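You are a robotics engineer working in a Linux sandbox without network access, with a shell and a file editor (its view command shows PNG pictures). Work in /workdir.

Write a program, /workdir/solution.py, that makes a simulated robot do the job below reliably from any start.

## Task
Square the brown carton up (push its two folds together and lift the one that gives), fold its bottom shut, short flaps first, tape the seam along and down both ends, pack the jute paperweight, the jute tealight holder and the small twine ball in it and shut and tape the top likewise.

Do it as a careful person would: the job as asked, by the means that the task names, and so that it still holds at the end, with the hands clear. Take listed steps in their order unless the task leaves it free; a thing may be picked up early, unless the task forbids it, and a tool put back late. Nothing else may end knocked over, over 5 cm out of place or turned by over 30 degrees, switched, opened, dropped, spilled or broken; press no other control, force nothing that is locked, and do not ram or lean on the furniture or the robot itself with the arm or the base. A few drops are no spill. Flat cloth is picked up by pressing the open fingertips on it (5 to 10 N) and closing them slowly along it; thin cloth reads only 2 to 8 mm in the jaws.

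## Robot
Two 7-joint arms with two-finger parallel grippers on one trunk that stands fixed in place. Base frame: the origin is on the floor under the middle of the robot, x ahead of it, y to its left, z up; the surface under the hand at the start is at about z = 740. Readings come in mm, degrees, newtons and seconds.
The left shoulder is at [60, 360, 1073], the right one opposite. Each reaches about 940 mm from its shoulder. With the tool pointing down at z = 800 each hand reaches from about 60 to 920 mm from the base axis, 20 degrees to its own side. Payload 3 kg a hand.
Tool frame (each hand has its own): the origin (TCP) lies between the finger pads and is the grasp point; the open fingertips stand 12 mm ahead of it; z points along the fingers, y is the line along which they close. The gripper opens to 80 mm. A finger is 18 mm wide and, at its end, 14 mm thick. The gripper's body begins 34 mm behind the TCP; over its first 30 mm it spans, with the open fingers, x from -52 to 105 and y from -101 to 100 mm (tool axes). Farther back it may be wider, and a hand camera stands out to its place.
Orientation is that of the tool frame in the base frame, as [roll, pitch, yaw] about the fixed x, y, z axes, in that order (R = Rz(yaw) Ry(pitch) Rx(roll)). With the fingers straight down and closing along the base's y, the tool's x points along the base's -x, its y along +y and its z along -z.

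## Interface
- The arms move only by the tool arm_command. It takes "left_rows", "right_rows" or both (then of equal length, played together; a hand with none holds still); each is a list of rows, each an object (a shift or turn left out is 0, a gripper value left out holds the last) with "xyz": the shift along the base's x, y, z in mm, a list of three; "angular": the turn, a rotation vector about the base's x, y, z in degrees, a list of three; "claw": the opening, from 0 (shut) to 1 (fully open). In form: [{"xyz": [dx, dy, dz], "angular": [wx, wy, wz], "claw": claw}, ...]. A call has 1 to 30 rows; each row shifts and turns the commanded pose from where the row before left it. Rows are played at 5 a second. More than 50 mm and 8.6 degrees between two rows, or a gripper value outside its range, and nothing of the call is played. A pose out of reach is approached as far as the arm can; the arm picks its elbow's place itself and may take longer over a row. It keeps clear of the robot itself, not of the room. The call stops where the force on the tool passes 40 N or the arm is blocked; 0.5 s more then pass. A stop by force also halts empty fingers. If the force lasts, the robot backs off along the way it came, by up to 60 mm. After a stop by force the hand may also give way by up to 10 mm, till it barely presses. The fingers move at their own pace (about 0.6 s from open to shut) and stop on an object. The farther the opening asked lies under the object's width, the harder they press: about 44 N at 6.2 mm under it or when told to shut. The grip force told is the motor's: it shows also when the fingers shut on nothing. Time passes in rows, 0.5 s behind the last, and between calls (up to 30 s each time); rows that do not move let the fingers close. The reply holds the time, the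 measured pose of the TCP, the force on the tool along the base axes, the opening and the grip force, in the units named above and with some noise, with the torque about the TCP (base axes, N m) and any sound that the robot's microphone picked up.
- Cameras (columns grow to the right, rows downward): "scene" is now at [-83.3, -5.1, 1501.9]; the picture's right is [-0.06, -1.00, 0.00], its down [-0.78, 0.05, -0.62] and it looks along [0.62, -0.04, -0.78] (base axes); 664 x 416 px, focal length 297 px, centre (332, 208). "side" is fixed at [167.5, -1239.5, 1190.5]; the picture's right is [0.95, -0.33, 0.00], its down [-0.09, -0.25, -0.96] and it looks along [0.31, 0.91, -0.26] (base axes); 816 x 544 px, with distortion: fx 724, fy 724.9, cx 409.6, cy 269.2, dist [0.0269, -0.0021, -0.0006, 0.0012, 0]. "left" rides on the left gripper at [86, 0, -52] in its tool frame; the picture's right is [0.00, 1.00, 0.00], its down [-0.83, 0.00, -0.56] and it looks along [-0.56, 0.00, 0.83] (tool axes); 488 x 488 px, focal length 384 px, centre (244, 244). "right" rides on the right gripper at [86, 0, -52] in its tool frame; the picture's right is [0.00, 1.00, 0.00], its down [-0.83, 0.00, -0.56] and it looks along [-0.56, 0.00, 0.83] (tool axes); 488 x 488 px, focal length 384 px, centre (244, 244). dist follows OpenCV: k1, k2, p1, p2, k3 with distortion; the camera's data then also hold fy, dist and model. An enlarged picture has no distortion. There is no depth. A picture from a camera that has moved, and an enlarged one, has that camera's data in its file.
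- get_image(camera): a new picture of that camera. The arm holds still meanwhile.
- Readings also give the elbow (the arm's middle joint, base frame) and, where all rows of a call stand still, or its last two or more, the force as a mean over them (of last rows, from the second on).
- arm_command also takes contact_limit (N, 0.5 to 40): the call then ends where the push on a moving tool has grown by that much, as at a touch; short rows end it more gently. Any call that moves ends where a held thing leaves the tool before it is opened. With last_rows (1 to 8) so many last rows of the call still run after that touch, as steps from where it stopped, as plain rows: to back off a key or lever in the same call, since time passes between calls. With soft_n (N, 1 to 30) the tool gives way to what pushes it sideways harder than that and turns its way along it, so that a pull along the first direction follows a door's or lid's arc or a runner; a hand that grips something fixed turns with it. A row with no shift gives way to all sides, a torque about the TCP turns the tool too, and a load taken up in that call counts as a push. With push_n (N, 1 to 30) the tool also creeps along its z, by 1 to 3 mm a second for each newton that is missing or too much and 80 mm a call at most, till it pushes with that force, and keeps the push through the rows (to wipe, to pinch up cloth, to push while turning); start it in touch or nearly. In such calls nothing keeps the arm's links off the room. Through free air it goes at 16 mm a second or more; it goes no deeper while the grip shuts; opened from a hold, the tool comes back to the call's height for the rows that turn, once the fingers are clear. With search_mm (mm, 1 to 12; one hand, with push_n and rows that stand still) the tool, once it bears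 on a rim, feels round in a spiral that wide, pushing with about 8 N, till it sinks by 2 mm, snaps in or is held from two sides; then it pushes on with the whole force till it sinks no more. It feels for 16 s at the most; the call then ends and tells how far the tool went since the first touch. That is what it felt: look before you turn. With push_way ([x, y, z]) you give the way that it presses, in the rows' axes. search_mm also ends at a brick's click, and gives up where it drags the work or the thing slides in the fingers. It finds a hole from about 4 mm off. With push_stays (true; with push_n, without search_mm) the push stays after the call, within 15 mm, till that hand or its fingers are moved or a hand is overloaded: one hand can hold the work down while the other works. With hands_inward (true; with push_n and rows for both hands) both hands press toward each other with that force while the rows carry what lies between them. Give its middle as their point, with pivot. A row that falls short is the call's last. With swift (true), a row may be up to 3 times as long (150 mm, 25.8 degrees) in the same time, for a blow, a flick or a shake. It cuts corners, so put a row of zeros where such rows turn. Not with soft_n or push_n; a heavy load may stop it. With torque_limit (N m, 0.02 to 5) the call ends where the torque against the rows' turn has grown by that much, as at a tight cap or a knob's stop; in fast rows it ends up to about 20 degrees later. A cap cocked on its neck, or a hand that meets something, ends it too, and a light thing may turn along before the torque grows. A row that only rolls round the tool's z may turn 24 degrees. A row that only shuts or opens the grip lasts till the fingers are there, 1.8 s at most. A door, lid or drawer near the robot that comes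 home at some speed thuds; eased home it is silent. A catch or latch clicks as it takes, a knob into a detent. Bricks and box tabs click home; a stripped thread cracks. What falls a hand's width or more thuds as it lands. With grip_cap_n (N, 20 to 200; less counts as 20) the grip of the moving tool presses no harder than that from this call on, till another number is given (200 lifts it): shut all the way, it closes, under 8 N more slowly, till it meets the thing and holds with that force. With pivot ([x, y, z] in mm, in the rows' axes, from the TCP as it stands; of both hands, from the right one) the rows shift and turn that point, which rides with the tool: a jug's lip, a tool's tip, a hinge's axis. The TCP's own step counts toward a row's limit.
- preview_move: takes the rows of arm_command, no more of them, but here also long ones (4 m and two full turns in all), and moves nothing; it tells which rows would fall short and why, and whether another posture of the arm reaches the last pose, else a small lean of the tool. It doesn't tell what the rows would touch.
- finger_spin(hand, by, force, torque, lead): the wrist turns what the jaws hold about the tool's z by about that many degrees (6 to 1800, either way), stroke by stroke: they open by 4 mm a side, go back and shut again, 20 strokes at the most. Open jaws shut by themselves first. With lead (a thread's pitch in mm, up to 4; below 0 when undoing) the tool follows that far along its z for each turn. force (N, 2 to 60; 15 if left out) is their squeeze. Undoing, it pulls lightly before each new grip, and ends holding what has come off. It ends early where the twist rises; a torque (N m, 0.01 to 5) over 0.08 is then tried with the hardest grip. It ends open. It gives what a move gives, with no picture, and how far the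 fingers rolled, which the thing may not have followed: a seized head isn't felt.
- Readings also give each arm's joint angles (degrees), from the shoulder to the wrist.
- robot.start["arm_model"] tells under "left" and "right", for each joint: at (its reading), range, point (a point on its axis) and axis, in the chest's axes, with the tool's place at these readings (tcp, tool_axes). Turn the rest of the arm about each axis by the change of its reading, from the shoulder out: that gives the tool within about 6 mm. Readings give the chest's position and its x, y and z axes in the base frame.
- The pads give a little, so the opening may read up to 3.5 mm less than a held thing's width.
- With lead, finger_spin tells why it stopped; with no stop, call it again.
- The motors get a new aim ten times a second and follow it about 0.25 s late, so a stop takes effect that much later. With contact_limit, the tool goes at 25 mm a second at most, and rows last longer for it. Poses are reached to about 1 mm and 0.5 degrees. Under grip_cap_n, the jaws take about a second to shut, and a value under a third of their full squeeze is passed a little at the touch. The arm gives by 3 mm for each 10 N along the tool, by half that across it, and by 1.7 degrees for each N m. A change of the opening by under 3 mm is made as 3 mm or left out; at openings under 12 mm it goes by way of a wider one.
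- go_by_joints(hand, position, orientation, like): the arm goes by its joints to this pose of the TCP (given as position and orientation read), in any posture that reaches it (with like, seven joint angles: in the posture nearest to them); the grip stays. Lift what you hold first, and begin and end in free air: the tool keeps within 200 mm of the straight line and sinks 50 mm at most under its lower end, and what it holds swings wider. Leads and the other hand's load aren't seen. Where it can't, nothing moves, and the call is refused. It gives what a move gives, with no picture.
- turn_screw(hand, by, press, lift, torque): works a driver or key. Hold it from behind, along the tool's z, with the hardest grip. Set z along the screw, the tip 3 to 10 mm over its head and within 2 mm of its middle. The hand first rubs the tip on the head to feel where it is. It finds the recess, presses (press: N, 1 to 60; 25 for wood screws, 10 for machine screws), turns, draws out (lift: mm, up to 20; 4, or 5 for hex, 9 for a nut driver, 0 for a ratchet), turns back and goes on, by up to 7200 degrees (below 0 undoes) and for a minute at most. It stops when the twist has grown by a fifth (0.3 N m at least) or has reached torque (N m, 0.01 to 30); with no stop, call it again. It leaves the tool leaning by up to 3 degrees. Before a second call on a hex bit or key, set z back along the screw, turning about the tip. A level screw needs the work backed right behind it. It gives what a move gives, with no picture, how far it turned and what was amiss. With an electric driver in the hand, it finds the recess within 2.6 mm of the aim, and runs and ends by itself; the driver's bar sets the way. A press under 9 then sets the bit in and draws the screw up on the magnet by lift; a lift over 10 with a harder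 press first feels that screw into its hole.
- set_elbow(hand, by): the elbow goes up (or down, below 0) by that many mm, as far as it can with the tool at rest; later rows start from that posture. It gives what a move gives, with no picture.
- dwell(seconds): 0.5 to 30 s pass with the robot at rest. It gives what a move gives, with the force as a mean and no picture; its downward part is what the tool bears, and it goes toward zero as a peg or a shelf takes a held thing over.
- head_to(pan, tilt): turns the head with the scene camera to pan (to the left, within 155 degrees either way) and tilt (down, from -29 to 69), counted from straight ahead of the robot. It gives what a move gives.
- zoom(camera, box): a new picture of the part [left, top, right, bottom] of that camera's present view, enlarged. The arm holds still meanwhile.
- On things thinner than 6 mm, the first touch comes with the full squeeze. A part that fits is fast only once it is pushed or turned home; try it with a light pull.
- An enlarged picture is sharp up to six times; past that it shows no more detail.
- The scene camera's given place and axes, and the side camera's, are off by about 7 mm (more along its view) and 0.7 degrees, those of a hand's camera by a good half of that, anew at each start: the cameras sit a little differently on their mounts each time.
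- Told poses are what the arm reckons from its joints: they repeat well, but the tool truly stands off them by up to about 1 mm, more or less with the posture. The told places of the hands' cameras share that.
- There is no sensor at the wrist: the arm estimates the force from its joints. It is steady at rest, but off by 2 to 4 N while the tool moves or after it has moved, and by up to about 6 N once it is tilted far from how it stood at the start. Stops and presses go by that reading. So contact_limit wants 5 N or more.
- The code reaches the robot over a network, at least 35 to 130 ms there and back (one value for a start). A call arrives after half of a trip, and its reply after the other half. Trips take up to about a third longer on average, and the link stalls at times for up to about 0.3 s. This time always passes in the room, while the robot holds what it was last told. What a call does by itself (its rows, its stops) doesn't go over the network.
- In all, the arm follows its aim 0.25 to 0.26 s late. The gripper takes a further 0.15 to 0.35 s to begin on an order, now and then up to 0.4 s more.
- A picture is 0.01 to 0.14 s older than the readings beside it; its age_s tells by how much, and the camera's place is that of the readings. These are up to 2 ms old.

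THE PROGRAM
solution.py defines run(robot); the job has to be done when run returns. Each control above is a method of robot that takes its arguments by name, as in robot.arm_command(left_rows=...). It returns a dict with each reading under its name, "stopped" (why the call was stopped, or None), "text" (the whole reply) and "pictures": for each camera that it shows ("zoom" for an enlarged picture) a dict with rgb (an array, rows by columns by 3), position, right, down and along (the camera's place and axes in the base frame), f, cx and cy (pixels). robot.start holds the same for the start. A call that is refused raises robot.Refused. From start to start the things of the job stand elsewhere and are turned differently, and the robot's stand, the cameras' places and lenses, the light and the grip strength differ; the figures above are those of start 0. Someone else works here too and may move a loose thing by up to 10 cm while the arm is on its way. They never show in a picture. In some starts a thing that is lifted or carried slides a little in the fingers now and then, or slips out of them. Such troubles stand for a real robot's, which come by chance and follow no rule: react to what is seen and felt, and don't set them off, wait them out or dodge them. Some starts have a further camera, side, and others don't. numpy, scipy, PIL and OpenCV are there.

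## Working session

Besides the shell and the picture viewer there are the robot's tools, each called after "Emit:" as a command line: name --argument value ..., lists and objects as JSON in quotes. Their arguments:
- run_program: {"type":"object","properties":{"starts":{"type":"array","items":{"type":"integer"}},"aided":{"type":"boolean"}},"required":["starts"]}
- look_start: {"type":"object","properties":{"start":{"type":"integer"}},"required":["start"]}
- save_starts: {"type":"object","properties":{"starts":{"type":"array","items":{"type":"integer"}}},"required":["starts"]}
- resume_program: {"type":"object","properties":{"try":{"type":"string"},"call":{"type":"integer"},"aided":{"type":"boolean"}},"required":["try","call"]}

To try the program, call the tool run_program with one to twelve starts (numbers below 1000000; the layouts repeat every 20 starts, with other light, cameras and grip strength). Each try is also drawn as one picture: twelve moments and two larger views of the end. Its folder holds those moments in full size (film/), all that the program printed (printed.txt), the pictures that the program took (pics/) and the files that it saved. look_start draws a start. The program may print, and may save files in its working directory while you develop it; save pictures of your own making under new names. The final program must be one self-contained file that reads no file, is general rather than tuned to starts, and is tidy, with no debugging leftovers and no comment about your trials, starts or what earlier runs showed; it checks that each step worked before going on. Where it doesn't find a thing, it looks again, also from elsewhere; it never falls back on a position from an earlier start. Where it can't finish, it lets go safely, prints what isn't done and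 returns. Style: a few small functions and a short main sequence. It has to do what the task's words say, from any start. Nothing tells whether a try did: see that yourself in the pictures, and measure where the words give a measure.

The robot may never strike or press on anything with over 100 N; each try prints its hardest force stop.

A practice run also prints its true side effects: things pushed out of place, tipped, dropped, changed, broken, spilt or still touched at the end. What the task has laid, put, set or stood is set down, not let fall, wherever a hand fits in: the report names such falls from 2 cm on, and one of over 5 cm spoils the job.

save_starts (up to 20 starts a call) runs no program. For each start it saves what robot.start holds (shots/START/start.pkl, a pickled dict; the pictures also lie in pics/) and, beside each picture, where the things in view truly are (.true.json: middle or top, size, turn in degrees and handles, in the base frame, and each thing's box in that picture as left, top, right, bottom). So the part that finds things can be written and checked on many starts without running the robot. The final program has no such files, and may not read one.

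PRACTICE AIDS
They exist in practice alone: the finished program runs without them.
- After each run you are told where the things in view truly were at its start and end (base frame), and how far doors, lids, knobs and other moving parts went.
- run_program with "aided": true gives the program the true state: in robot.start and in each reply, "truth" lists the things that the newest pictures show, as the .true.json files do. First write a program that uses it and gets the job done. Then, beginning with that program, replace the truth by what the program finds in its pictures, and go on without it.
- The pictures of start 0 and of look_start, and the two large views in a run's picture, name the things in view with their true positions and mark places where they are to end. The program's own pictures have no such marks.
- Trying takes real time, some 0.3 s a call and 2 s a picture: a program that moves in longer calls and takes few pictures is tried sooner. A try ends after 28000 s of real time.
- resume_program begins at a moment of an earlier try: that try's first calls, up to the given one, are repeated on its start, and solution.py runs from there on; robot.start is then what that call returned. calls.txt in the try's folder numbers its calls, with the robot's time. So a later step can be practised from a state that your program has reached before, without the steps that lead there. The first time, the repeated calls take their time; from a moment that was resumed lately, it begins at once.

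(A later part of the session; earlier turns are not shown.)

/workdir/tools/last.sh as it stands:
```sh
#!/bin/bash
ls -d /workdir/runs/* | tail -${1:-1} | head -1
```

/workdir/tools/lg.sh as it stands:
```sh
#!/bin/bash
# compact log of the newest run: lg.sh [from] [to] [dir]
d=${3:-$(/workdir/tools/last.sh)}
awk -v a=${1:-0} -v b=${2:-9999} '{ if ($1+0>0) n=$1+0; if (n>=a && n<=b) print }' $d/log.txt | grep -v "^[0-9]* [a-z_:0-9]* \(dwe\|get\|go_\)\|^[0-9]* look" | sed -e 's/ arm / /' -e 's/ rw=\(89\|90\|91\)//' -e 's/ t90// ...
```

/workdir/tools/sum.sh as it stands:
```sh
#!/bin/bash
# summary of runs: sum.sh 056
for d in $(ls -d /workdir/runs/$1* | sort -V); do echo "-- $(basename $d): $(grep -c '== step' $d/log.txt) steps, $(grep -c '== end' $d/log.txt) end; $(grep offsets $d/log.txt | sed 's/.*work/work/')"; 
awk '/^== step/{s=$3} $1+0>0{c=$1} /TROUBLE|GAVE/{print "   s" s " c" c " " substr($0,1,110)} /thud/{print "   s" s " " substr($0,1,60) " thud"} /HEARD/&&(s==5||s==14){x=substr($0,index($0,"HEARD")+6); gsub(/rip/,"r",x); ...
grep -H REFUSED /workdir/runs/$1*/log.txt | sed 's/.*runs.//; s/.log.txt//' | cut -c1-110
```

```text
truly, at the start (base frame, mm): jute paperweight middle [645.0, 162.0, 765.0], turned 138.0 degrees; brown carton inside top [478.0, -185.0, 828.0], turned -85.0 degrees; jute tealight holder middle [712.0, 236.0, 769.0], turned 138.0 degrees; small twine ball middle [577.0, 87.0, 770.0], turned 138.0 degrees; project board middle [645.0, 162.0, 744.0], turned 138.0 degrees; brown carton back wall middle [537.0, -351.0, 752.0], turned to 178.0 degrees (shut 90.0, open 0.0); brown carton back top flap middle [631.0, -342.0, 752.0], turned to 0.0 degrees (shut 90.0, open 0.0); brown carton right wall middle [540.0, -386.0, 745.0],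 turned to 2.0 degrees (shut 90.0, open 0.0); brown carton right top flap middle [630.0, -378.0, 745.0], turned to -0.0 degrees (shut 90.0, open 0.0); brown carton back bottom flap middle [444.0, -359.0, 752.0], turned to 0.0 degrees (shut 90.0, open 0.0); brown carton right bottom flap middle [451.0, -393.0, 745.0], turned to -0.0 degrees (shut 90.0, open 0.0); brown carton front top flap middle [616.0, -173.0, 742.0], turned to 0.0 degrees (shut 90.0, open 0.0); brown carton left wall middle [520.0, -146.0, 749.0], turned to 2.0 degrees (shut 90.0, open 0.0); brown carton left top flap middle [609.0, -139.0, 749.0], turned to 0.0 degrees (shut 90.0, open 0.0); carton leaflet middle [883.0, -286.0, 873.0], turned -94.0 degrees; brown carton front bottom flap middle [429.0, -189.0, 742.0], turned to 0.0 degrees (shut 90.0, open 0.0)
truly, at the end (base frame, mm): brown carton middle [542.0, -216.0, 792.0], turned -89.0 degrees; jute paperweight middle [475.0, -126.0, 764.0], turned -177.0 degrees; brown carton inside top [455.0, -218.0, 748.0], turned -89.0 degrees; jute tealight holder middle [485.0, -300.0, 767.0], turned 162.0 degrees; small twine ball middle [473.0, -222.0, 764.0], turned 164.0 degrees; red tape gun middle [601.0, -627.0, 769.0], turned -14.0 degrees; brown carton right wall middle [458.0, -342.0, 792.0], turned to 88.2 degrees (shut 90.0, open 0.0); brown carton right top flap middle [456.0, -299.0, 839.0], turned to 90.0 degrees (shut 90.0, open 0.0)
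truly, parts that move: brown carton back wall turns from 90 (shut) to 0 (open) degrees: 178 at the start, 49.7 to 178 on the way, 91.8 at the end; brown carton back top flap turns from 90 (shut) to 0 (open) degrees: 0 at the start, -4.7 to 90.3 on the way, 90.3 at the end; brown carton right wall turns from 90 (shut) to 0 (open) degrees: 2 at the start, 2 to 130.3 on the way, 88.2 at the end; brown carton right top flap turns from 90 (shut) to 0 (open) degrees: -0 at the start, -1.9 to 125.2 on the way, 90 at the end; brown carton back bottom flap turns from 90 (shut) to 0 (open) degrees: 0 at the start, -1.9 to 90.3 on the way, 90 at the end; brown carton right bottom flap turns from 90 (shut) to 0 (open) degrees: -0 at the start, -0.3 to 121.4 on the way, 89.7 at the end; brown carton front top flap turns from 90 (shut) to 0 (open) degrees: 0 at the start, -0.2 to 90.3 on the way, 90.2 at the end; brown carton left wall turns from 90 (shut) to 0 (open) degrees: 2 at the start, 2 to 130.3 on the way, 88.2 at the end
Trouble: the tape has a gap.
Trouble: the tape has a gap.

start 54: the program ran to its end; ended at 1023 s after 527 calls; force stops 0; side effects: none; picture: runs/074_start54/film.png
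truly, at the start (base frame, mm): brown carton middle [520.0, -90.0, 742.0], turned -90.0 degrees; jute paperweight middle [578.0, 245.0, 765.0], turned 76.0 degrees; brown carton inside top [475.0, -90.0, 828.0], turned -90.0 degrees; jute tealight holder middle [675.0, 220.0, 769.0], turned 76.0 degrees; small twine ball middle [481.0, 270.0, 770.0], turned 76.0 degrees; brown carton back top flap middle [614.0, -260.0, 752.0], turned to 0.0 degrees (shut 90.0, open 0.0); brown carton back wall middle [520.0, -260.0, 752.0], turned to 178.0 degrees (shut 90.0, open 0.0); project board middle [578.0, 245.0, 744.0], turned 76.0 degrees; carton leaflet middle [815.0, -145.0, 873.0], turned -90.0 degrees; brown carton back bottom flap middle [426.0, -260.0, 752.0], turned to 0.0 degrees (shut 90.0, open 0.0); brown carton right bottom flap middle [430.0, -295.0, 745.0], turned to -0.0 degrees (shut 90.0, open 0.0); brown carton front top flap middle [614.0, -90.0, 742.0], turned to 0.0 degrees (shut 90.0, open 0.0); red tape gun middle [550.0, -479.0, 769.0], turned 0.0 degrees; brown carton left top flap middle [610.0, -55.0, 749.0], turned to 0.0 degrees (shut 90.0, open 0.0); brown carton left wall middle [520.0, -55.0, 749.0], turned to 2.0 degrees (shut 90.0, open 0.0); brown carton front bottom flap middle [426.0, -90.0, 742.0], turned to 0.0 degrees (shut 90.0, open 0.0)
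truly, at the end (base frame, mm): brown carton middle [487.0, -192.0, 792.0], turned -90.0 degrees; jute paperweight middle [419.0, -101.0, 764.0], turned -178.0 degrees; brown carton inside top [401.0, -192.0, 748.0], turned -90.0 degrees; jute tealight holder middle [425.0, -273.0, 767.0], turned 87.0 degrees; small twine ball middle [420.0, -198.0, 764.0], turned 88.0 degrees; red tape gun middle [552.0, -481.0, 769.0], turned -1.0 degrees; brown carton right top flap middle [399.0, -273.0, 839.0], turned to 90.0 degrees (shut 90.0, open 0.0); brown carton right wall middle [400.0, -316.0, 792.0], turned to 88.2 degrees (shut 90.0, open 0.0); brown carton front top flap middle [444.0, -192.0, 843.0], turned to 90.2 degrees (shut 90.0, open 0.0); brown carton back top flap middle [357.0, -197.0, 843.0], turned to 90.3 degrees (shut 90.0, open 0.0); brown carton right bottom flap middle [399.0, -273.0, 745.0], turned to 89.7 degrees (shut 90.0, open 0.0); brown carton front bottom flap middle [444.0, -192.0, 742.0], turned to 90.0 degrees (shut 90.0, open 0.0); brown carton back wall middle [314.0, -197.0, 792.0], turned to 91.8 degrees (shut 90.0, open 0.0); brown carton left top flap middle [402.0, -116.0, 839.0], turned to 90.0 degrees (shut 90.0, open 0.0); brown carton back bottom flap middle [357.0, -197.0, 742.0], turned to 90.0 degrees (shut 90.0, open 0.0)
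truly, parts that move: brown carton back top flap turns from 90 (shut) to 0 (open) degrees: 0 at the start, -2.4 to 90.3 on the way, 90.3 at the end; brown carton back wall turns from 90 (shut) to 0 (open) degrees: 178 at the start, 49.2 to 178 on the way, 91.8 at the end; brown carton back bottom flap turns from 90 (shut) to 0 (open) degrees: 0 at the start, -1.8 to 90.3 on the way, 90 at the end; brown carton right bottom flap turns from 90 (shut) to 0 (open) degrees: -0 at the start, -0 to 123.4 on the way, 89.7 at the end; brown carton front top flap turns from 90 (shut) to 0 (open) degrees: 0 at the start, -0.2 to 90.3 on the way, 90.2 at the end; brown carton left top flap turns from 90 (shut) to 0 (open) degrees: 0 at the start, -1.1 to 122.9 on the way, 90 at the end; brown carton left wall turns from 90 (shut) to 0 (open) degrees: 2 at the start, 2 to 130.8 on the way, 88.2 at the end; brown carton front bottom flap turns from 90 (shut) to 0 (open) degrees: 0 at the start, -2.5 to 90.3 on the way, 90 at the end

start 35: the program ran to its end; ended at 993 s after 538 calls; force stops 0; side effects: none; picture: runs/074_start35/film.png
truly, at the start (base frame, mm): jute paperweight middle [489.0, 153.0, 765.0], turned 97.0 degrees; brown carton inside top [375.0, -140.0, 828.0], turned -90.0 degrees; jute tealight holder middle [588.0, 166.0, 769.0], turned 97.0 degrees; small twine ball middle [390.0, 140.0, 770.0], turned 97.0 degrees; carton leaflet middle [715.0, -195.0, 873.0], turned -90.0 degrees; brown carton back top flap middle [514.0, -310.0, 752.0], turned to 0.0 degrees (shut 90.0, open 0.0); brown carton right top flap middle [510.0, -345.0, 745.0], turned to -0.0 degrees (shut 90.0, open 0.0); project board middle [489.0, 153.0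, 744.0], turned 97.0 degrees; brown carton back wall middle [420.0, -310.0, 752.0], turned to 178.0 degrees (shut 90.0, open 0.0); brown carton right wall middle [420.0, -345.0, 745.0], turned to 2.0 degrees (shut 90.0, open 0.0); brown carton front top flap middle [514.0, -140.0, 742.0], turned to 0.0 degrees (shut 90.0, open 0.0); brown carton left top flap middle [510.0, -105.0, 749.0], turned to 0.0 degrees (shut 90.0, open 0.0); red tape gun middle [450.0, -530.0, 769.0], turned 0.0 degrees; brown carton left wall middle [420.0, -105.0, 749.0], turned to 2.0 degrees (shut 90.0, open 0.0); brown carton back bottom flap middle [326.0, -310.0, 752.0], turned to 0.0 degrees (shut 90.0, open 0.0); brown carton right bottom flap middle [330.0, -345.0, 745.0], turned to -0.0 degrees (shut 90.0, open 0.0)
truly, at the end (base frame, mm): brown carton middle [471.0, -189.0, 792.0], turned -90.0 degrees; jute paperweight middle [406.0, -104.0, 763.0], turned -179.0 degrees; brown carton inside top [385.0, -189.0, 748.0], turned -90.0 degrees; jute tealight holder middle [409.0, -271.0, 767.0], turned 123.0 degrees; small twine ball middle [405.0, -192.0, 764.0], turned 124.0 degrees; red tape gun middle [449.0, -529.0, 769.0], turned 0.0 degrees; brown carton right top flap middle [383.0, -270.0, 839.0], turned to 90.0 degrees (shut 90.0, open 0.0); brown carton right wall middle [385.0, -313.0, 792.0], turned to 88.2 degrees (shut 90.0, open 0.0); brown carton back top flap middle [341.0, -194.0, 843.0], turned to 90.3 degrees (shut 90.0, open 0.0); brown carton front top flap middle [428.0, -189.0, 843.0], turned to 90.2 degrees (shut 90.0, open 0.0); brown carton right bottom flap middle [383.0, -270.0, 745.0], turned to 89.7 degrees (shut 90.0, open 0.0); lining kit tray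 middle [560.0, 708.0, 758.0], turned -90.0 degrees; brown carton back wall middle [298.0, -194.0, 792.0], turned to 91.8 degrees (shut 90.0, open 0.0); brown carton back bottom flap middle [341.0, -194.0, 742.0], turned to 90.0 degrees (shut 90.0, open 0.0); brown carton front bottom flap middle [428.0, -189.0, 742.0], turned to 90.0 degrees (shut 90.0, open 0.0)
truly, parts that move: brown carton back top flap turns from 90 (shut) to 0 (open) degrees: 0 at the start, -3 to 90.3 on the way, 90.3 at the end; brown carton right top flap turns from 90 (shut) to 0 (open) degrees: -0 at the start, -2.1 to 125.4 on the way, 90 at the end; brown carton back wall turns from 90 (shut) to 0 (open) degrees: 178 at the start, 50.4 to 178 on the way, 91.8 at the end; brown carton right wall turns from 90 (shut) to 0 (open) degrees: 2 at the start, 2 to 129.6 on the way, 88.2 at the end; brown carton front top flap turns from 90 (shut) to 0 (open) degrees: 0 at the start, 0 to 90.3 on the way, 90.2 at the end; brown carton left top flap turns from 90 (shut) to 0 (open) degrees: 0 at the start, -1.4 to 123.1 on the way, 90 at the end; brown carton left wall turns from 90 (shut) to 0 (open) degrees: 2 at the start, 2 to 129.6 on the way, 88.2 at the end; brown carton back bottom flap turns from 90 (shut) to 0 (open) degrees: 0 at the start, 0 to 90.3 on the way, 90 at the end

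start 36: the program ran to its end; ended at 1079 s after 581 calls; force stops 0; side effects: none; picture: runs/074_start36/film.png
truly, at the start (base frame, mm): jute paperweight middle [619.0, 150.0, 765.0], turned 123.0 degrees; brown carton inside top [363.0, -162.0, 828.0], turned -78.0 degrees; jute tealight holder middle [703.0, 204.0, 769.0], turned 123.0 degrees; small twine ball middle [535.0, 96.0, 770.0], turned 123.0 degrees; project board middle [619.0, 150.0, 744.0], turned 123.0 degrees; brown carton back top flap middle [533.0, -301.0, 752.0], turned to 0.0 degrees (shut 90.0, open 0.0); brown carton front top flap middle [499.0, -134.0, 742.0], turned to 0.0 degrees (shut 90.0, open 0.0); brown carton back wall middle [442.0, -320.0, 752.0], turned to 178.0 degrees (shut 90.0, open 0.0); brown carton left top flap middle [488.0, -101.0, 749.0], turned to 0.0 degrees (shut 90.0, open 0.0); carton leaflet middle [784.0, -266.0, 873.0], turned -105.0 degrees; brown carton left wall middle [400.0, -119.0, 749.0], turned to 2.0 degrees (shut 90.0, open 0.0); brown carton back bottom flap middle [350.0, -339.0, 752.0], turned to 0.0 degrees (shut 90.0, open 0.0); brown carton front bottom flap middle [315.0, -172.0, 742.0], turned to 0.0 degrees (shut 90.0, open 0.0); brown carton left bottom flap middle [312.0, -137.0, 749.0], turned to 0.0 degrees (shut 90.0, open 0.0)
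truly, at the end (base frame, mm): brown carton middle [473.0, -188.0, 792.0], turned -89.0 degrees; jute paperweight middle [409.0, -96.0, 764.0], turned -179.0 degrees; brown carton inside top [387.0, -189.0, 748.0], turned -89.0 degrees; jute tealight holder middle [413.0, -264.0, 767.0], turned 144.0 degrees; small twine ball middle [406.0, -191.0, 764.0], turned 143.0 degrees; red tape gun middle [454.0, -588.0, 769.0], turned -7.0 degrees; brown carton right top flap middle [387.0, -268.0, 839.0], turned to 90.0 degrees (shut 90.0, open 0.0); lining kit tray middle [610.0, 658.0, 758.0], turned -90.0 degrees; brown carton front top flap middle [430.0, -189.0, 843.0], turned to 90.2 degrees (shut 90.0, open 0.0); brown carton back top flap middle [343.0, -190.0, 843.0], turned to 90.3 degrees (shut 90.0, open 0.0)
truly, parts that move: brown carton back top flap turns from 90 (shut) to 0 (open) degrees: 0 at the start, -1.1 to 90.3 on the way, 90.3 at the end; brown carton front top flap turns from 90 (shut) to 0 (open) degrees: 0 at the start, -0.2 to 90.3 on the way, 90.2 at the end; brown carton back wall turns from 90 (shut) to 0 (open) degrees: 178 at the start, 51.3 to 178 on the way, 90.4 at the end; brown carton left top flap turns from 90 (shut) to 0 (open) degrees: 0 at the start, -0.9 to 123.2 on the way, 90 at the end; brown carton left wall turns from 90 (shut) to 0 (open) degrees: 2 at the start, 2 to 128.7 on the way, 89.6 at the end; brown carton back bottom flap turns from 90 (shut) to 0 (open) degrees: 0 at the start, -0.4 to 90.3 on the way, 90 at the end; brown carton front bottom flap turns from 90 (shut) to 0 (open) degrees: 0 at the start, -1.9 to 90.3 on the way, 90 at the end; brown carton left bottom flap turns from 90 (shut) to 0 (open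) degrees: 0 at the start, -3.3 to 124 on the way, 89.7 at the end

start 37: the program ran to its end; ended at 1042 s after 564 calls; force stops 0; side effects: none; picture: runs/074_start37/film.png
truly, at the start (base frame, mm): jute paperweight middle [631.0, 126.0, 765.0], turned -72.0 degrees; brown carton inside top [439.0, -205.0, 828.0], turned -85.0 degrees; jute tealight holder middle [536.0, 95.0, 769.0], turned -72.0 degrees; small twine ball middle [726.0, 157.0, 770.0], turned -72.0 degrees; brown carton back top flap middle [591.0, -363.0, 752.0], turned to 0.0 degrees (shut 90.0, open 0.0); brown carton back wall middle [497.0, -371.0, 752.0], turned to 178.0 degrees (shut 90.0, open 0.0); brown carton right top flap middle [590.0, -398.0, 745.0], turned to -0.0 degrees (shut 90.0, open 0.0); brown carton right wall middle [500.0, -406.0, 745.0], turned to 2.0 degrees (shut 90.0, open 0.0); brown carton front top flap middle [577.0, -194.0, 742.0], turned to 0.0 degrees (shut 90.0, open 0.0); brown carton left top flap middle [571.0, -159.0, 749.0], turned to 0.0 degrees (shut 90.0, open 0.0); brown carton back bottom flap middle [404.0, -378.0, 752.0], turned to 0.0 degrees (shut 90.0, open 0.0); project board middle [631.0, 126.0, 744.0], turned -72.0 degrees; brown carton left wall middle [481.0, -166.0, 749.0], turned to 2.0 degrees (shut 90.0, open 0.0); brown carton right bottom flap middle [410.0, -413.0, 745.0], turned to -0.0 degrees (shut 90.0, open 0.0); brown carton front bottom flap middle [390.0, -209.0, 742.0], turned to 0.0 degrees (shut 90.0, open 0.0); brown carton left bottom flap middle [391.0, -173.0, 749.0], turned to 0.0 degrees (shut 90.0, open 0.0)
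truly, at the end (base frame, mm): brown carton middle [537.0, -216.0, 792.0], turned -89.0 degrees; jute paperweight middle [468.0, -126.0, 764.0], turned 3.0 degrees; brown carton inside top [451.0, -218.0, 748.0], turned -89.0 degrees; jute tealight holder middle [476.0, -298.0, 767.0], turned -46.0 degrees; small twine ball middle [466.0, -221.0, 769.0], turned 30.0 degrees; red tape gun middle [566.0, -577.0, 769.0], turned -2.0 degrees; brown carton right wall middle [453.0, -342.0, 792.0], turned to 88.2 degrees (shut 90.0, open 0.0); brown carton right top flap middle [451.0, -299.0, 839.0], turned to 90.0 degrees (shut 90.0, open 0.0); brown carton front top flap middle [494.0, -217.0, 843.0], turned to 90.2 degrees (shut 90.0, open 0.0); brown carton right bottom flap middle [451.0, -299.0, 745.0], turned to 89.7 degrees (shut 90.0, open 0.0); brown carton back top flap middle [407.0, -224.0, 843.0], turned to 90.3 degrees (shut 90.0, open 0.0); brown carton back wall middle [364.0, -225.0, 792.0], turned to 91.8 degrees (shut 90.0, open 0.0)
truly, parts that move: brown carton back top flap turns from 90 (shut) to 0 (open) degrees: 0 at the start, -3.4 to 90.3 on the way, 90.3 at the end; brown carton back wall turns from 90 (shut) to 0 (open) degrees: 178 at the start, 50.2 to 178 on the way, 91.8 at the end; brown carton right top flap turns from 90 (shut) to 0 (open) degrees: -0 at the start, -2 to 125.5 on the way, 90 at the end; brown carton right wall turns from 90 (shut) to 0 (open) degrees: 2 at the start, 2 to 129.8 on the way, 88.2 at the end; brown carton front top flap turns from 90 (shut) to 0 (open) degrees: 0 at the start, -0.3 to 90.3 on the way, 90.2 at the end; brown carton left top flap turns from 90 (shut) to 0 (open) degrees: 0 at the start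, -1.4 to 122.6 on the way, 90 at the end; brown carton back bottom flap turns from 90 (shut) to 0 (open) degrees: 0 at the start, -1.1 to 90.3 on the way, 90 at the end; brown carton left wall turns from 90 (shut) to 0 (open) degrees: 2 at the start, 2 to 129.8 on the way, 88.2 at the end
Trouble: the arm was stopped (stopped in row 14 (left hand): the held thing left the tool; the commanded pose is now the measured one).

start 58: the program ran to its end; ended at 1038 s after 561 calls; force stops 0; side effects: none; picture: runs/074_start58/film.png
truly, at the start (base frame, mm): brown carton middle [503.0, -152.0, 742.0], turned -88.0 degrees; jute paperweight middle [526.0, 142.0, 765.0], turned 110.0 degrees; brown carton inside top [459.0, -153.0, 828.0], turned -88.0 degrees; jute tealight holder middle [620.0, 176.0, 769.0], turned 110.0 degrees; small twine ball middle [432.0, 107.0, 770.0], turned 110.0 degrees; brown carton back wall middle [508.0, -321.0, 752.0], turned to 178.0 degrees (shut 90.0, open 0.0); brown carton back bottom flap middle [414.0, -324.0, 752.0], turned to 0.0 degrees (shut 90.0, open 0.0); project board middle [526.0, 142.0, 744.0], turned 110.0 degrees; brown carton back top flap middle [602.0, -319.0, 752.0], turned to 0.0 degrees (shut 90.0, open 0.0); brown carton right bottom flap middle [419.0, -359.0, 745.0], turned to -0.0 degrees (shut 90.0, open 0.0); brown carton front bottom flap middle [409.0, -154.0, 742.0], turned to 0.0 degrees (shut 90.0, open 0.0); brown carton left wall middle [502.0, -116.0, 749.0], turned to 2.0 degrees (shut 90.0, open 0.0); brown carton left bottom flap middle [412.0, -119.0, 749.0], turned to 0.0 degrees (shut 90.0, open 0.0); brown carton front top flap middle [597.0, -149.0,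 742.0], turned to 0.0 degrees (shut 90.0, open 0.0); brown carton left top flap middle [592.0, -114.0, 749.0], turned to 0.0 degrees (shut 90.0, open 0.0); carton leaflet middle [779.0, -210.0, 873.0], turned -88.0 degrees
truly, at the end (base frame, mm): brown carton middle [472.0, -241.0, 792.0], turned -91.0 degrees; jute paperweight middle [411.0, -147.0, 764.0], turned 179.0 degrees; brown carton inside top [385.0, -239.0, 748.0], turned -91.0 degrees; jute tealight holder middle [409.0, -321.0, 767.0], turned 136.0 degrees; small twine ball middle [406.0, -242.0, 764.0], turned 134.0 degrees; red tape gun middle [478.0, -540.0, 769.0], turned 17.0 degrees; brown carton right wall middle [382.0, -361.0, 792.0], turned to 89.4 degrees (shut 90.0, open 0.0); brown carton front top flap middle [429.0, -240.0, 843.0], turned to 90.2 degrees (shut 90.0, open 0.0); brown carton right bottom flap middle [383.0, -318.0, 745.0], turned to 89.7 degrees (shut 90.0, open 0.0); brown carton back top flap middle [341.0, -239.0, 843.0], turned to 90.3 degrees (shut 90.0, open 0.0); brown carton back wall middle [298.0, -238.0, 792.0], turned to 90.6 degrees (shut 90.0, open 0.0); brown carton front bottom flap middle [429.0, -240.0, 742.0], turned to 90.0 degrees (shut 90.0, open 0.0); lining kit tray middle [610.0, 658.0, 758.0], turned -90.0 degrees; brown carton left top flap middle [387.0, -161.0, 839.0], turned to 90.0 degrees (shut 90.0, open 0.0); brown carton back bottom flap middle [341.0, -239.0, 742.0], turned to 90.0 degrees (shut 90.0, open 0.0)
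truly, parts that move: brown carton back wall turns from 90 (shut) to 0 (open) degrees: 178 at the start, 49.9 to 178 on the way, 90.6 at the end; brown carton back bottom flap turns from 90 (shut) to 0 (open) degrees: 0 at the start, 0 to 90.3 on the way, 90 at the end; brown carton back top flap turns from 90 (shut) to 0 (open) degrees: 0 at the start, -3.1 to 90.3 on the way, 90.3 at the end; brown carton right bottom flap turns from 90 (shut) to 0 (open) degrees: -0 at the start, -0.1 to 126.8 on the way, 89.7 at the end; brown carton front bottom flap turns from 90 (shut) to 0 (open) degrees: 0 at the start, -1.8 to 90.3 on the way, 90 at the end; brown carton left wall turns from 90 (shut) to 0 (open) degrees: 2 at the start, 2 to 130.1 on the way, 89.4 at the end; brown carton left bottom flap turns from 90 (shut) to 0 (open) degrees: 0 at the start, -3 to 123.6 on the way, 89.7 at the end; brown carton front top flap turns from 90 (shut) to 0 (open) degrees: 0 at the start, 0 to 90.3 on the way, 90.2 at the end
```

```bash
cd /workdir; tools/sum.sh 074; grep -H "slant" runs/074*/log.txt | awk '{print $1,$3,$4,$5}' | sort | uniq -c | sed 's/runs.074_//; s/.log.txt//' | tr '\n' ';'; grep -H "STOP" runs/074*/log.txt | grep -v "contact\|push on" | sed 's/runs.074_//; s/.log.txt//' | cut -c1-220
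```

```text
-- 074_start28: 16 steps, 1 end; work [ 586. -150.] flat [ 569.  -289.4]
   g33.2 <6.2> r <18.4> r r <7.3> rrrrrr r <11.9> r S <6.2> r <11.8> r r <8.4> rrrr r <16.2> r S
    min42 min60 min59
-- 074_start29: 16 steps, 1 end; work [ 501.5 -205.6] flat [ 467.  -242.3]
   s14 493 roll:870 arm R[513 -469 1132] F[1 2 2] w0.0 | btf=87 Ftf thud
   s14 c502 TROUBLE the arm was stopped (stopped in row 16 (right hand): the held thing left the tool; the commanded pose 
   g40.9 <9.3> r <20.6> r r <8.0> rrrrr r <6.9> r S <6.9> thudST <7.2> r <14.8> r r <6.2> rrrrrr r <8.2> r S
    min46 min55 min57
-- 074_start30: 16 steps, 1 end; work [ 541.8 -150. ] flat [ 519.  -297.2]
   g37.9 <5.8> r <17.4> r r <7.5> rrrrrr r <12.4> r S <6.4> r <13.3> r r <9.4> rrrrrr r <12.7> r S
    min51 min58 min57
-- 074_start31: 16 steps, 1 end; work [ 385. -170.] flat [ 410.  -185.8]
   s12 c393 TROUBLE the hand met something beside the small twine ball
   g31.6 <5.9> r <17.7> r r <6.8> rrrrr r <7.2> r S <7.1> r <16.1> r r <5.7> rrrr r <8.9> r S
    min48 min57 min56
-- 074_start33: 16 steps, 1 end; work [ 450.5 -200.3] flat [ 455.5 -265.1]
   s5 c316 TROUBLE the tape has a gap
   s5 c411 TROUBLE the tape has a gap
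   g23.9 <5.3> r <22.8> r S r <10.1> rrrr r <11.7> r S <8.4> r <16.6> r S r <8.4> rrrr r <9.7> r S <9.0> r <17.6> r r <8.8> rrrrr r <11.1> r S <6.8> r <15.3> r r <9.8> rrrr r <14.8> r S
    min2[77 75 74 76 75 74  2 69 66 73 73 70 68 68 68 47 43 45] min2[78 77 75 77 76 74  2 71 67 72 71 70 68 67 66 48 44 42] min41 min58 min53
-- 074_start35: 16 steps, 1 end; work [ 385.  -179.2] flat [ 390.  -215.9]
   g26.7 <6.4> r <17.1> r r <7.6> rrrrr r <9.6> r S <7.1> r <17.8> r r <7.8> rrrrrr r <9.5> r S
    min42 min52 min54
-- 074_start36: 16 steps, 1 end; work [ 385. -170.] flat [ 395. -236.]
   g24.0 <6.4> r <18.6> r r <5.8> rrrrr r <9.5> r S <6.7> r <16.6> r r <7.0> rrrr r <10.8> r S
    min40 min58 min49
-- 074_start37: 16 steps, 1 end; work [ 450.3 -200.2] flat [ 455.3 -283.9]
   s12 394 pack:1014 arm L[570 -74 988] F[2 0 -2] w34.6 | pap[472 - thud
   s12 c394 TROUBLE the arm was stopped (stopped in row 14 (left hand): the held thing left the tool; the commanded pose i
   g29.4 <9.1> r <21.7> r r <10.2> rrrrr r <10.1> r S <6.9> r <13.9> r r <8.6> rrrr r <14.0> r S
    min40 min52 min54
-- 074_start44: 16 steps, 1 end; work [ 455.3 -203.2] flat [ 455.3 -270.2]
   s5 c266 TROUBLE the arm was stopped (stopped in row 4 (right hand): the held thing left the tool; the commanded pose i
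   g37.1 <8.6> <8.5> r <19.5> r r <10.9> rrrrr r <10.7> r S <6.5> r <11.8> r r <10.5> rrrr r <13.5> r S
    min39 min54 min53
-- 074_start46: 15 steps, 0 end; work [ 385.  -270.2] flat [ 375.  -283.4]
   s1 c111 TROUBLE the arm was stopped (stopped in row 2 (right hand): the force on the tool passed its limit at 50 N (th
   s14 c534 TROUBLE the left hand fell short
   s14 c571 TROUBLE the left hand fell short
   s14 c608 TROUBLE the left hand fell short
   s14 c620 GAVE UP 14
   g37.0 <5.9> r <20.0> r r <5.7> rrrrrr r <3.7> r S
    min51 min53
-- 074_start54: 16 steps, 1 end; work [ 403.5 -172.1] flat [ 455.  -172.7]
   g40.7 <9.1> r <16.3> r r <10.2> rrrrr r <11.9> r S <6.6> r <14.5> r r <8.0> rrrr r <10.2> r S
    min54 min61 min62
-- 074_start58: 16 steps, 1 end; work [ 385.  -220.4] flat [ 375.  -231.7]
   g30.3 <5.7> r <16.5> r r <8.2> rrrrrr r <11.9> r S <6.4> r <18.4> r r <8.1> rrrrr r <10.4> r S
    min49 min57 min56
074_start28:326 REFUSED go_by_joints left [ 350.  600. 1080.] (it found no way there; nothing moved)
074_start31:209 REFUSED go_by_joints left [ 350.  600. 1080.] (it found no way there; nothing moved)
074_start44:263 REFUSED go_by_joints left [ 350.  600. 1080.] (it found no way there; nothing moved)
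074_start46:528 REFUSED go_by_joints left [ 298. -254. 1019.] (it found no way there; nothing moved)
074_start46:530 REFUSED go_by_joints left [ 298. -254. 1019.] (it found no way there; nothing moved)
074_start46:532 REFUSED go_by_joints left [ 298. -254. 1019.] (it found no way there; nothing moved)
074_start46:565 REFUSED go_by_joints left [ 297. -254. 1019.] (it found no way there; nothing moved)
074_start46:567 REFUSED go_by_joints left [ 297. -254. 1019.] (it found no way there; nothing moved)
074_start46:569 REFUSED go_by_joints left [ 297. -254. 1019.] (it found no way there; nothing moved)
074_start46:602 REFUSED go_by_joints left [ 298. -254. 1019.] (it found no way there; nothing moved)
074_start46:604 REFUSED go_by_joints left [ 298. -254. 1019.] (it found no way there; nothing moved)
074_start46:606 REFUSED go_by_joints left [ 298. -254. 1019.] (it found no way there; nothing moved)
      1 start28: left 12 18;      2 start28: left 12 21;      2 start28: left 12 24;     10 start28: left 12 27;      4 start28: left 12 30;      3 start28: left 12 33;      3 start28: left 12 36;      2 start28: left 20 23;      1 start28: left 20 35;      2 start28: left 30 36;      4 start28: right 12 15;      1 start28: right 12 18;      4 start29: left 12 24;      6 start29: left 12 27;      4 start29: left 12 30;      3 start29: left 12 33;      1 start30: left 12 18;      4 start30: left 12 21;      7 start30: left 12 24;      4 start30: left 12 27;      5 start30: left 12 30;      1 start30: left 30 33;      2 start30: left 30 36;      7 start33: left 12 18;      8 start33: left 12 21;      2 start33: left 12 24;      3 start33: left 12 27;      1 start35: left 12 15;      7 start37: left 12 18;      5 start37: left 12 21;      2 start37: left 12 24;      3 start37: left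 12 27;      3 start44: left 12 15;      5 start44: left 12 18;      3 start44: left 12 21;      4 start44: left 12 24;      4 start44: left 12 27;      1 start44: left 12 30;      1 start44: left 20 26;      4 start46: left 12 24;      6 start46: left 12 27;      3 start46: left 12 30;      2 start46: left 12 33;      2 start46: left 12 36;      3 start54: left 12 15;      3 start58: left 12 15;      3 start58: left 12 18;      2 start58: left 12 21;      1 start58: left 12 24;start29:112 follow_folds:602 arm L[467 -63 775] F[-1 3 -2] w64.0 R[476 -459 847] F[1 -1 -1] w64.0 | rw=43 STOP stopped in row 8 (right hand): the force on the tool passed its limit at 40 N (the reading
start29:493 roll:870 arm R[513 -469 1132] F[1 2 2] w0.0 | btf=87 Ftf=50 rw=88 pap[527 -133 764] tea[531 -303 767] twi[524 -227 764] C[591 -224 792] y-90 t90 HEARD thud STOP stopped in row 16 (right hand): the held thing 
start31:91 follow_folds:602 arm L[426 0 770] F[0 5 -1] w64.0 R[414 -404 843] F[0 -4 1] w64.0 | C[423 -131 754] y-92 t4 STOP stopped in row 6 (right hand): the force on the tool passed its limit at 40 N (the reading
start31:393 pack:1010 arm L[536 154 797] F[0 2 2] w80.0 | pap[410 -95 764] tea[412 -254 767] C[473 -187 792] y-90 t90 STOP stopped in row 10 (left hand): the force on the tool changed by as much as was asked; the
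start37:394 pack:1014 arm L[570 -74 988] F[2 0 -2] w34.6 | pap[472 -123 764] tea[474 -289 767] C[539 -214 792] y-90 t90 HEARD thud STOP stopped in row 14 (left hand): the held thing left the tool; the commanded pose is n
start44:255 roll:870 arm R[536 -570 998] F[1 0 0] w0.0 | bbf=50 Fbf=88 C[371 -207 872] y-89 t89 STOP stopped in row 4 (right hand): the held thing left the tool; the commanded pose is now the
start46:111 slide_clear:570 arm R[384 -308 766] F[1 0 2] w59.9 | C[379 -199 742] y-87 t0 STOP stopped in row 2 (right hand): the force on the tool passed its limit at 50 N (the reading
start46:329 put_gun_back:908 arm R[474 -597 774] F[1 0 -2] w21.8 | rw=88 C[303 -269 876] y-89 t90 STOP stopped in row 2 (right hand): the force on the tool changed by as much as was asked; the
```

```bash
cd /workdir && tools/lg.sh 100 118 runs/074_start46 | cut -c1-200; echo; sed -n '/^52[0-9] /p;/^53[0-4] /p' runs/074_start46/log.txt | cut -c1-150; grep "^52[5-9] \|^53[0-4] " runs/074_start46/joints.txt; grep -a "hold_shut" runs/074_start46/log.txt | head -8 | cut -c1-150; grep "== step" runs/074_start46/log.txt | tr '\n' ' '
```

```text
100 slide_clear:565 L[370 -107 1011] F[0 2 0] w59.9 R[384 -308 1012] F[1 -2 0] w59.9 | C[379 -199 742] y-87 t0
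101 slide_clear:566 L[370 -107 812] F[-1 0 1] w59.9 R[384 -308 813] F[1 -1 2] w59.9 
102 slide_clear:567 L[370 -106 772] F[-1 1 0] w59.9 R[384 -308 772] F[0 -1 1] w59.9 
104 slide_clear:570 L[370 -106 769] F[-1 0 0] w59.9 
105 slide_clear:570 L[370 -106 766] F[-1 0 0] w59.9 
106 slide_clear:570 L[371 -106 762] F[0 0 1] w59.9 
107 slide_clear:570 L[371 -106 761] F[-1 1 4] w59.9 
108 slide_clear:570 L[371 -106 761] F[-2 2 7] w59.9 
   pressed 14.1 g 0.0 T [-20 -16  27]
109 slide_clear:570 R[384 -308 770] F[0 -1 0] w59.9 
110 slide_clear:570 R[384 -308 767] F[1 0 1] w59.9 
111 slide_clear:570 R[384 -308 766] F[1 0 2] w59.9 | C[379 -199 742] y-87 t0 STOP stopped in row 2 (right hand): the force on the tool passed its limit at 50 N (the reading
TROUBLE the was stopped (stopped in row 2 (right hand): the force on the tool passed its limit at 50 N (the readings are from after the stop); the commanded pose is now the measured one)
113 let_go:1063 R[384 -308 766] F[1 0 2] w75.8 | C[379 -199 742] y-87 t0
114 let_go:1064 R[383 -308 796] F[1 -1 0] w75.8 
115 let_go:1066 R[382 -308 1080] F[0 0 1] w75.8 
117 let_go:1066 R[350 -600 1080] F[1 -1 0] w75.8 | C[380 -200 742] y-87 t0

520 look:390 dwe L[351 600 1080] F[0 -1 -2] w79.5 R[462 -576 1040] F[2 0 0] w79.5 | btf=51 Ftf=51 rw=88 pap[409 -197 764] tea[418 -366 767] twi[409 -2
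521 view:373 get | btf=51 Ftf=51 rw=88 pap[409 -197 764] tea[418 -366 767] twi[409 -292 764] C[476 -286 792] y-89 t90
522 grasp_gun:794 arm R[475 -598 872] F[1 -1 1] w44.4 | btf=51 Ftf=51 rw=88 pap[409 -197 764] tea[418 -366 767] twi[409 -292 764] C[476 -286 792] y-89
523 grasp_gun:795 arm R[476 -598 776] F[0 -1 -2] w44.4 | btf=51 Ftf=51 rw=88 pap[409 -197 764] tea[418 -366 767] twi[409 -292 764] C[476 -286 792] y-8
524 grasp_gun:796 arm R[476 -598 772] F[-1 -1 -1] w44.4 | btf=51 Ftf=51 rw=88 pap[409 -197 764] tea[418 -366 767] twi[409 -292 764] C[476 -286 792] y-
525 grasp_gun:797 arm R[476 -598 772] F[-1 -1 -2] w21.8 | btf=51 Ftf=51 rw=88 pap[409 -197 764] tea[418 -366 767] twi[409 -292 764] C[476 -286 792] y-
526 grasp_gun:798 dwe L[351 600 1080] F[-1 -1 -3] w79.5 R[476 -598 772] F[0 0 -1] w21.8 | btf=51 Ftf=51 rw=88 pap[409 -197 764] tea[418 -366 767] twi[
527 hold_shut:859 arm L[351 600 1080] F[-1 -1 -3] w79.5 | btf=51 Ftf=51 rw=88 pap[409 -197 764] tea[418 -366 767] twi[409 -292 764] C[476 -286 792] y-
528 REFUSED go_by_joints left [ 298. -254. 1019.] (it found no way there; nothing moved)
529 hold_shut:860 arm L[324 173 1048] F[0 1 -2] w79.5 | btf=51 Ftf=51 rw=88 pap[409 -197 764] tea[418 -366 767] twi[409 -292 764] C[476 -286 792] y-89
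530 REFUSED go_by_joints left [ 298. -254. 1019.] (it found no way there; nothing moved)
531 hold_shut:860 arm L[311 -40 1034] F[-1 1 -2] w79.5 | btf=51 Ftf=51 rw=88 pap[409 -197 764] tea[418 -366 767] twi[409 -292 764] C[476 -286 792] y-8
532 REFUSED go_by_joints left [ 298. -254. 1019.] (it found no way there; nothing moved)
533 hold_shut:860 arm L[304 -147 1026] F[0 1 -1] w79.5 | btf=51 Ftf=51 rw=88 pap[409 -197 764] tea[418 -366 767] twi[409 -292 764] C[476 -286 792] y-8
534 hold_shut:860 arm L[302 -186 1023] F[0 0 0] w79.5 | btf=51 Ftf=51 rw=88 pap[409 -197 764] tea[418 -366 767] twi[409 -292 764] C[476 -286 792] y-89
525 [-13.9, -33.4, -23.2, 147.1, -14.0, 64.9, -27.6] [-21.2, 25.7, -3.2, 136.7, 83.8, 12.6, -117.7]
526 [-13.9, -33.4, -23.2, 147.1, -14.0, 64.9, -27.6] [-21.0, 25.7, -3.3, 136.8, 83.3, 12.5, -117.2]
527 [-13.9, -33.4, -23.2, 147.1, -14.0, 64.9, -27.6] [-21.0, 25.7, -3.3, 136.8, 83.2, 12.5, -117.1]
529 [2.3, -67.0, 39.3, 172.5, 52.1, 51.0, 35.6] [-20.9, 25.7, -3.4, 136.8, 82.8, 12.5, -116.7]
531 [-8.8, -59.1, 77.7, 151.0, 68.7, 31.8, 72.8] [-21.0, 25.8, -3.4, 136.8, 83.1, 12.5, -117.0]
533 [-20.6, -61.4, 90.1, 135.5, 59.0, 27.9, 98.7] [-20.9, 25.8, -3.4, 136.8, 82.8, 12.5, -116.7]
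534 [-25.1, -55.8, 94.6, 130.6, 43.1, 22.9, 115.9] [-20.9, 25.7, -3.4, 136.8, 83.1, 12.4, -117.0]
290 hold_shut:859 arm L[350 600 1080] F[-1 1 0] w79.9 | bbf=50 Fbf=51 lbf=88 rbf=88 C[302 -268 876] y-89 t90
291 hold_shut:860 go_ L[299 -229 1102] F[0 2 -2] w79.9 | bbf=50 Fbf=51 lbf=88 rbf=88 C[302 -268 876] y-89 t90
292 hold_shut:860 arm L[299 -229 1103] F[0 1 -3] w79.9 | bbf=50 Fbf=51 lbf=88 rbf=88 C[302 -268 876] y-89 t90
293 hold_shut:861 arm L[300 -229 973] F[0 1 -1] w79.9 | bbf=50 Fbf=51 lbf=88 rbf=88 C[302 -268 876] y-89 t90
294 hold_shut:862 dwe L[300 -229 973] F[0 1 -1] w79.9 R[473 -597 774] F[0 2 0] w21.8 | bbf=50 Fbf=51 lbf=88 rbf=88 C[302 -268 876] y-89 t90
295 hold_shut:863 arm L[309 -230 909] F[0 2 6] w79.9 | bbf=50 Fbf=87 C[303 -269 876] y-89 t90
296 hold_shut:864 arm L[309 -230 907] F[0 1 6] w79.9 | bbf=50 C[303 -269 876] y-89 t90
297 hold_shut:864 arm L[309 -230 906] F[1 0 10] w79.9 | bbf=50 C[303 -269 876] y-89 t90
== step 0 at call 1 == step 1 at call 52 == step 2 at call 187 == step 3 at call 215 == step 4 at call 230 == step 5 at call 272 == step 6 at call 354 == step 7 at call 360 == step 8 at call 395 == step 9 at call 414 == step 10 at call 419 == step 11 at call 442 == step 12 at call 447 == step 13 at call 467 == step 14 at call 509 
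```

```bash
cd /workdir && tools/lg.sh 245 292 runs/074_start33 | cut -c1-170; grep "== step" runs/074_start33/log.txt | tr '\n' ' '
```

```text
246 hold_shut:859 L[350 600 1080] F[-1 0 -2] w79.9 | rbf=88 C[363 -204 872] y-89 t89
248 hold_shut:860 L[360 -164 1103] F[0 0 0] w79.9 | bbf=49 Fbf=49 lbf=88 rbf=88 C[363 -204 872] y-89 t89
249 hold_shut:861 L[359 -164 972] F[0 -2 0] w79.9 
251 hold_shut:863 L[369 -166 909] F[-1 -1 6] w79.9 | bbf=49 Fbf=83 C[362 -204 872] y-89 t88
252 hold_shut:864 L[369 -166 907] F[0 -2 6] w79.9 | bbf=49 Fbf=86 C[362 -204 872] y-89 t88
253 hold_shut:864 L[369 -166 904] F[-1 0 6] w79.9 | bbf=49 C[362 -204 872] y-89 t88
   pressed 5.3 g 0.3 T [ -4 -24  46]
254 tape:947 R[559 -635 923] F[0 0 -5] w22.1 | bbf=49 C[362 -205 872] y-89 t88
255 roll:870 R[452 -34 1099] F[-2 -2 -6] w22.1 | bbf=49 C[362 -204 872] y-89 t88
256 roll:870 R[452 -41 1066] F[-1 -2 -5] w22.1 
258 roll:870 R[450 -48 1065] F[-1 -2 -6] w22.1 
260 press:875 R[450 -55 1065] F[-2 -1 -7] w22.1 | bbf=49 C[362 -205 872] y-89 t88
261 press:875 R[450 -61 1065] F[-1 2 -7] w22.1 | bbf=49 rw=88 C[361 -206 872] y-90 t89
262 press:875 R[450 -64 1065] F[-2 3 -7] w22.1 | bbf=49 rw=88 C[361 -206 872] y-90 t89 HEARD rip
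263 press:875 R[449 -66 1065] F[-1 3 -7] w22.1 | bbf=49 rw=88 C[361 -206 872] y-90 t89
264 press:875 R[449 -68 1066] F[-1 4 -8] w22.4 | bbf=49 rw=88 C[361 -207 872] y-90 t89
265 press:875 R[449 -69 1065] F[-1 4 -8] w22.4 
   pressed 22.8 g 24.4 T [65 36 -5]
266 roll:870 R[452 -69 1108] F[-2 1 -8] w22.4 | bbf=49 rw=88 C[360 -207 872] y-90 t89 HEARD rip
267 roll:870 R[468 -86 1187] F[0 -1 -7] w22.1 | bbf=49 rw=88 C[361 -206 872] y-90 t89 HEARD snap
269 roll:870 R[452 -86 1130] F[-2 -2 -3] w22.1 | bbf=85 rw=88 C[361 -206 872] y-90 t89
270 lay_tape:886 R[452 -86 1127] F[-2 -2 -3] w22.1 | bbf=87 rw=88 C[361 -206 872] y-90 t89
271 lay_tape:886 R[452 -86 1124] F[-2 -2 -3] w22.1 | rw=88 C[361 -206 872] y-90 t89
272 lay_tape:886 R[452 -86 1123] F[-3 -2 3] w22.1 | rw=88 C[361 -206 872] y-90 t89 HEARD rip
273 lay_tape:886 R[451 -86 1123] F[-3 -2 6] w22.1 | rw=88 C[361 -206 872] y-90 t89
   pressed 10.1 g 24.0 T [-14  21  -6]
274 roll:870 R[455 -320 1124] F[-1 0 6] w22.1 | rw=88 C[361 -206 872] y-90 t89 HEARD rip, rip, rip, rip
275 roll:870 R[458 -517 997] F[-2 -2 -6] w22.1 | rw=88 C[361 -206 872] y-90 t89
277 press:875 R[458 -514 997] F[-2 -5 -6] w22.1 
278 press:875 R[458 -512 998] F[-2 -6 -7] w22.1 | rw=88 C[361 -205 872] y-90 t89 HEARD rip
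279 press:875 R[458 -511 997] F[-2 -6 -7] w22.1 | rw=88 C[362 -205 872] y-89 t89
280 press:875 R[459 -510 998] F[-2 -8 -6] w22.1 | rw=88 C[362 -204 872] y-89 t89
281 press:875 R[458 -508 997] F[-1 -5 -6] w22.1 | rw=88 C[363 -203 872] y-88 t89
282 press:875 R[458 -507 998] F[-2 -7 -6] w22.1 
   pressed 11.7 g 23.4 T [-49  19 -15]
283 roll:870 R[459 -507 957] F[-2 -5 -5] w22.1 | rw=88 C[363 -203 872] y-88 t89 HEARD rip
284 roll:870 R[457 -443 1037] F[-1 -2 -8] w22.1 | rw=88 C[363 -204 872] y-88 t89
285 roll:870 R[456 -411 1053] F[-1 -4 -8] w22.1 | rw=88 C[363 -203 872] y-88 t89 HEARD snap
286 roll:870 R[457 -462 1052] F[-1 -1 -7] w22.1 | rw=88 C[363 -204 872] y-88 t89
288 put_gun_back:905 R[458 -463 1207] F[-1 -2 -8] w22.1 
289 put_gun_back:906 R[459 -515 1215] F[-1 -1 -7] w22.1 
290 put_gun_back:907 R[558 -634 798] F[2 1 -6] w22.1 
291 put_gun_back:908 R[558 -634 774] F[0 0 -3] w22.1 
292 put_gun_back:909 R[558 -634 773] F[1 0 -1] w43.9 
== step 0 at call 1 == step 1 at call 52 == step 2 at call 142 == step 3 at call 171 == step 4 at call 186 == step 5 at call 228 == step 6 at call 508 == step 7 at call 514 == step 8 at call 549 == step 9 at call 569 == step 10 at call 574 == step 11 at call 598 == step 12 at call 603 == step 13 at call 626 == step 14 at call 668 == step 15 at call 755 
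```

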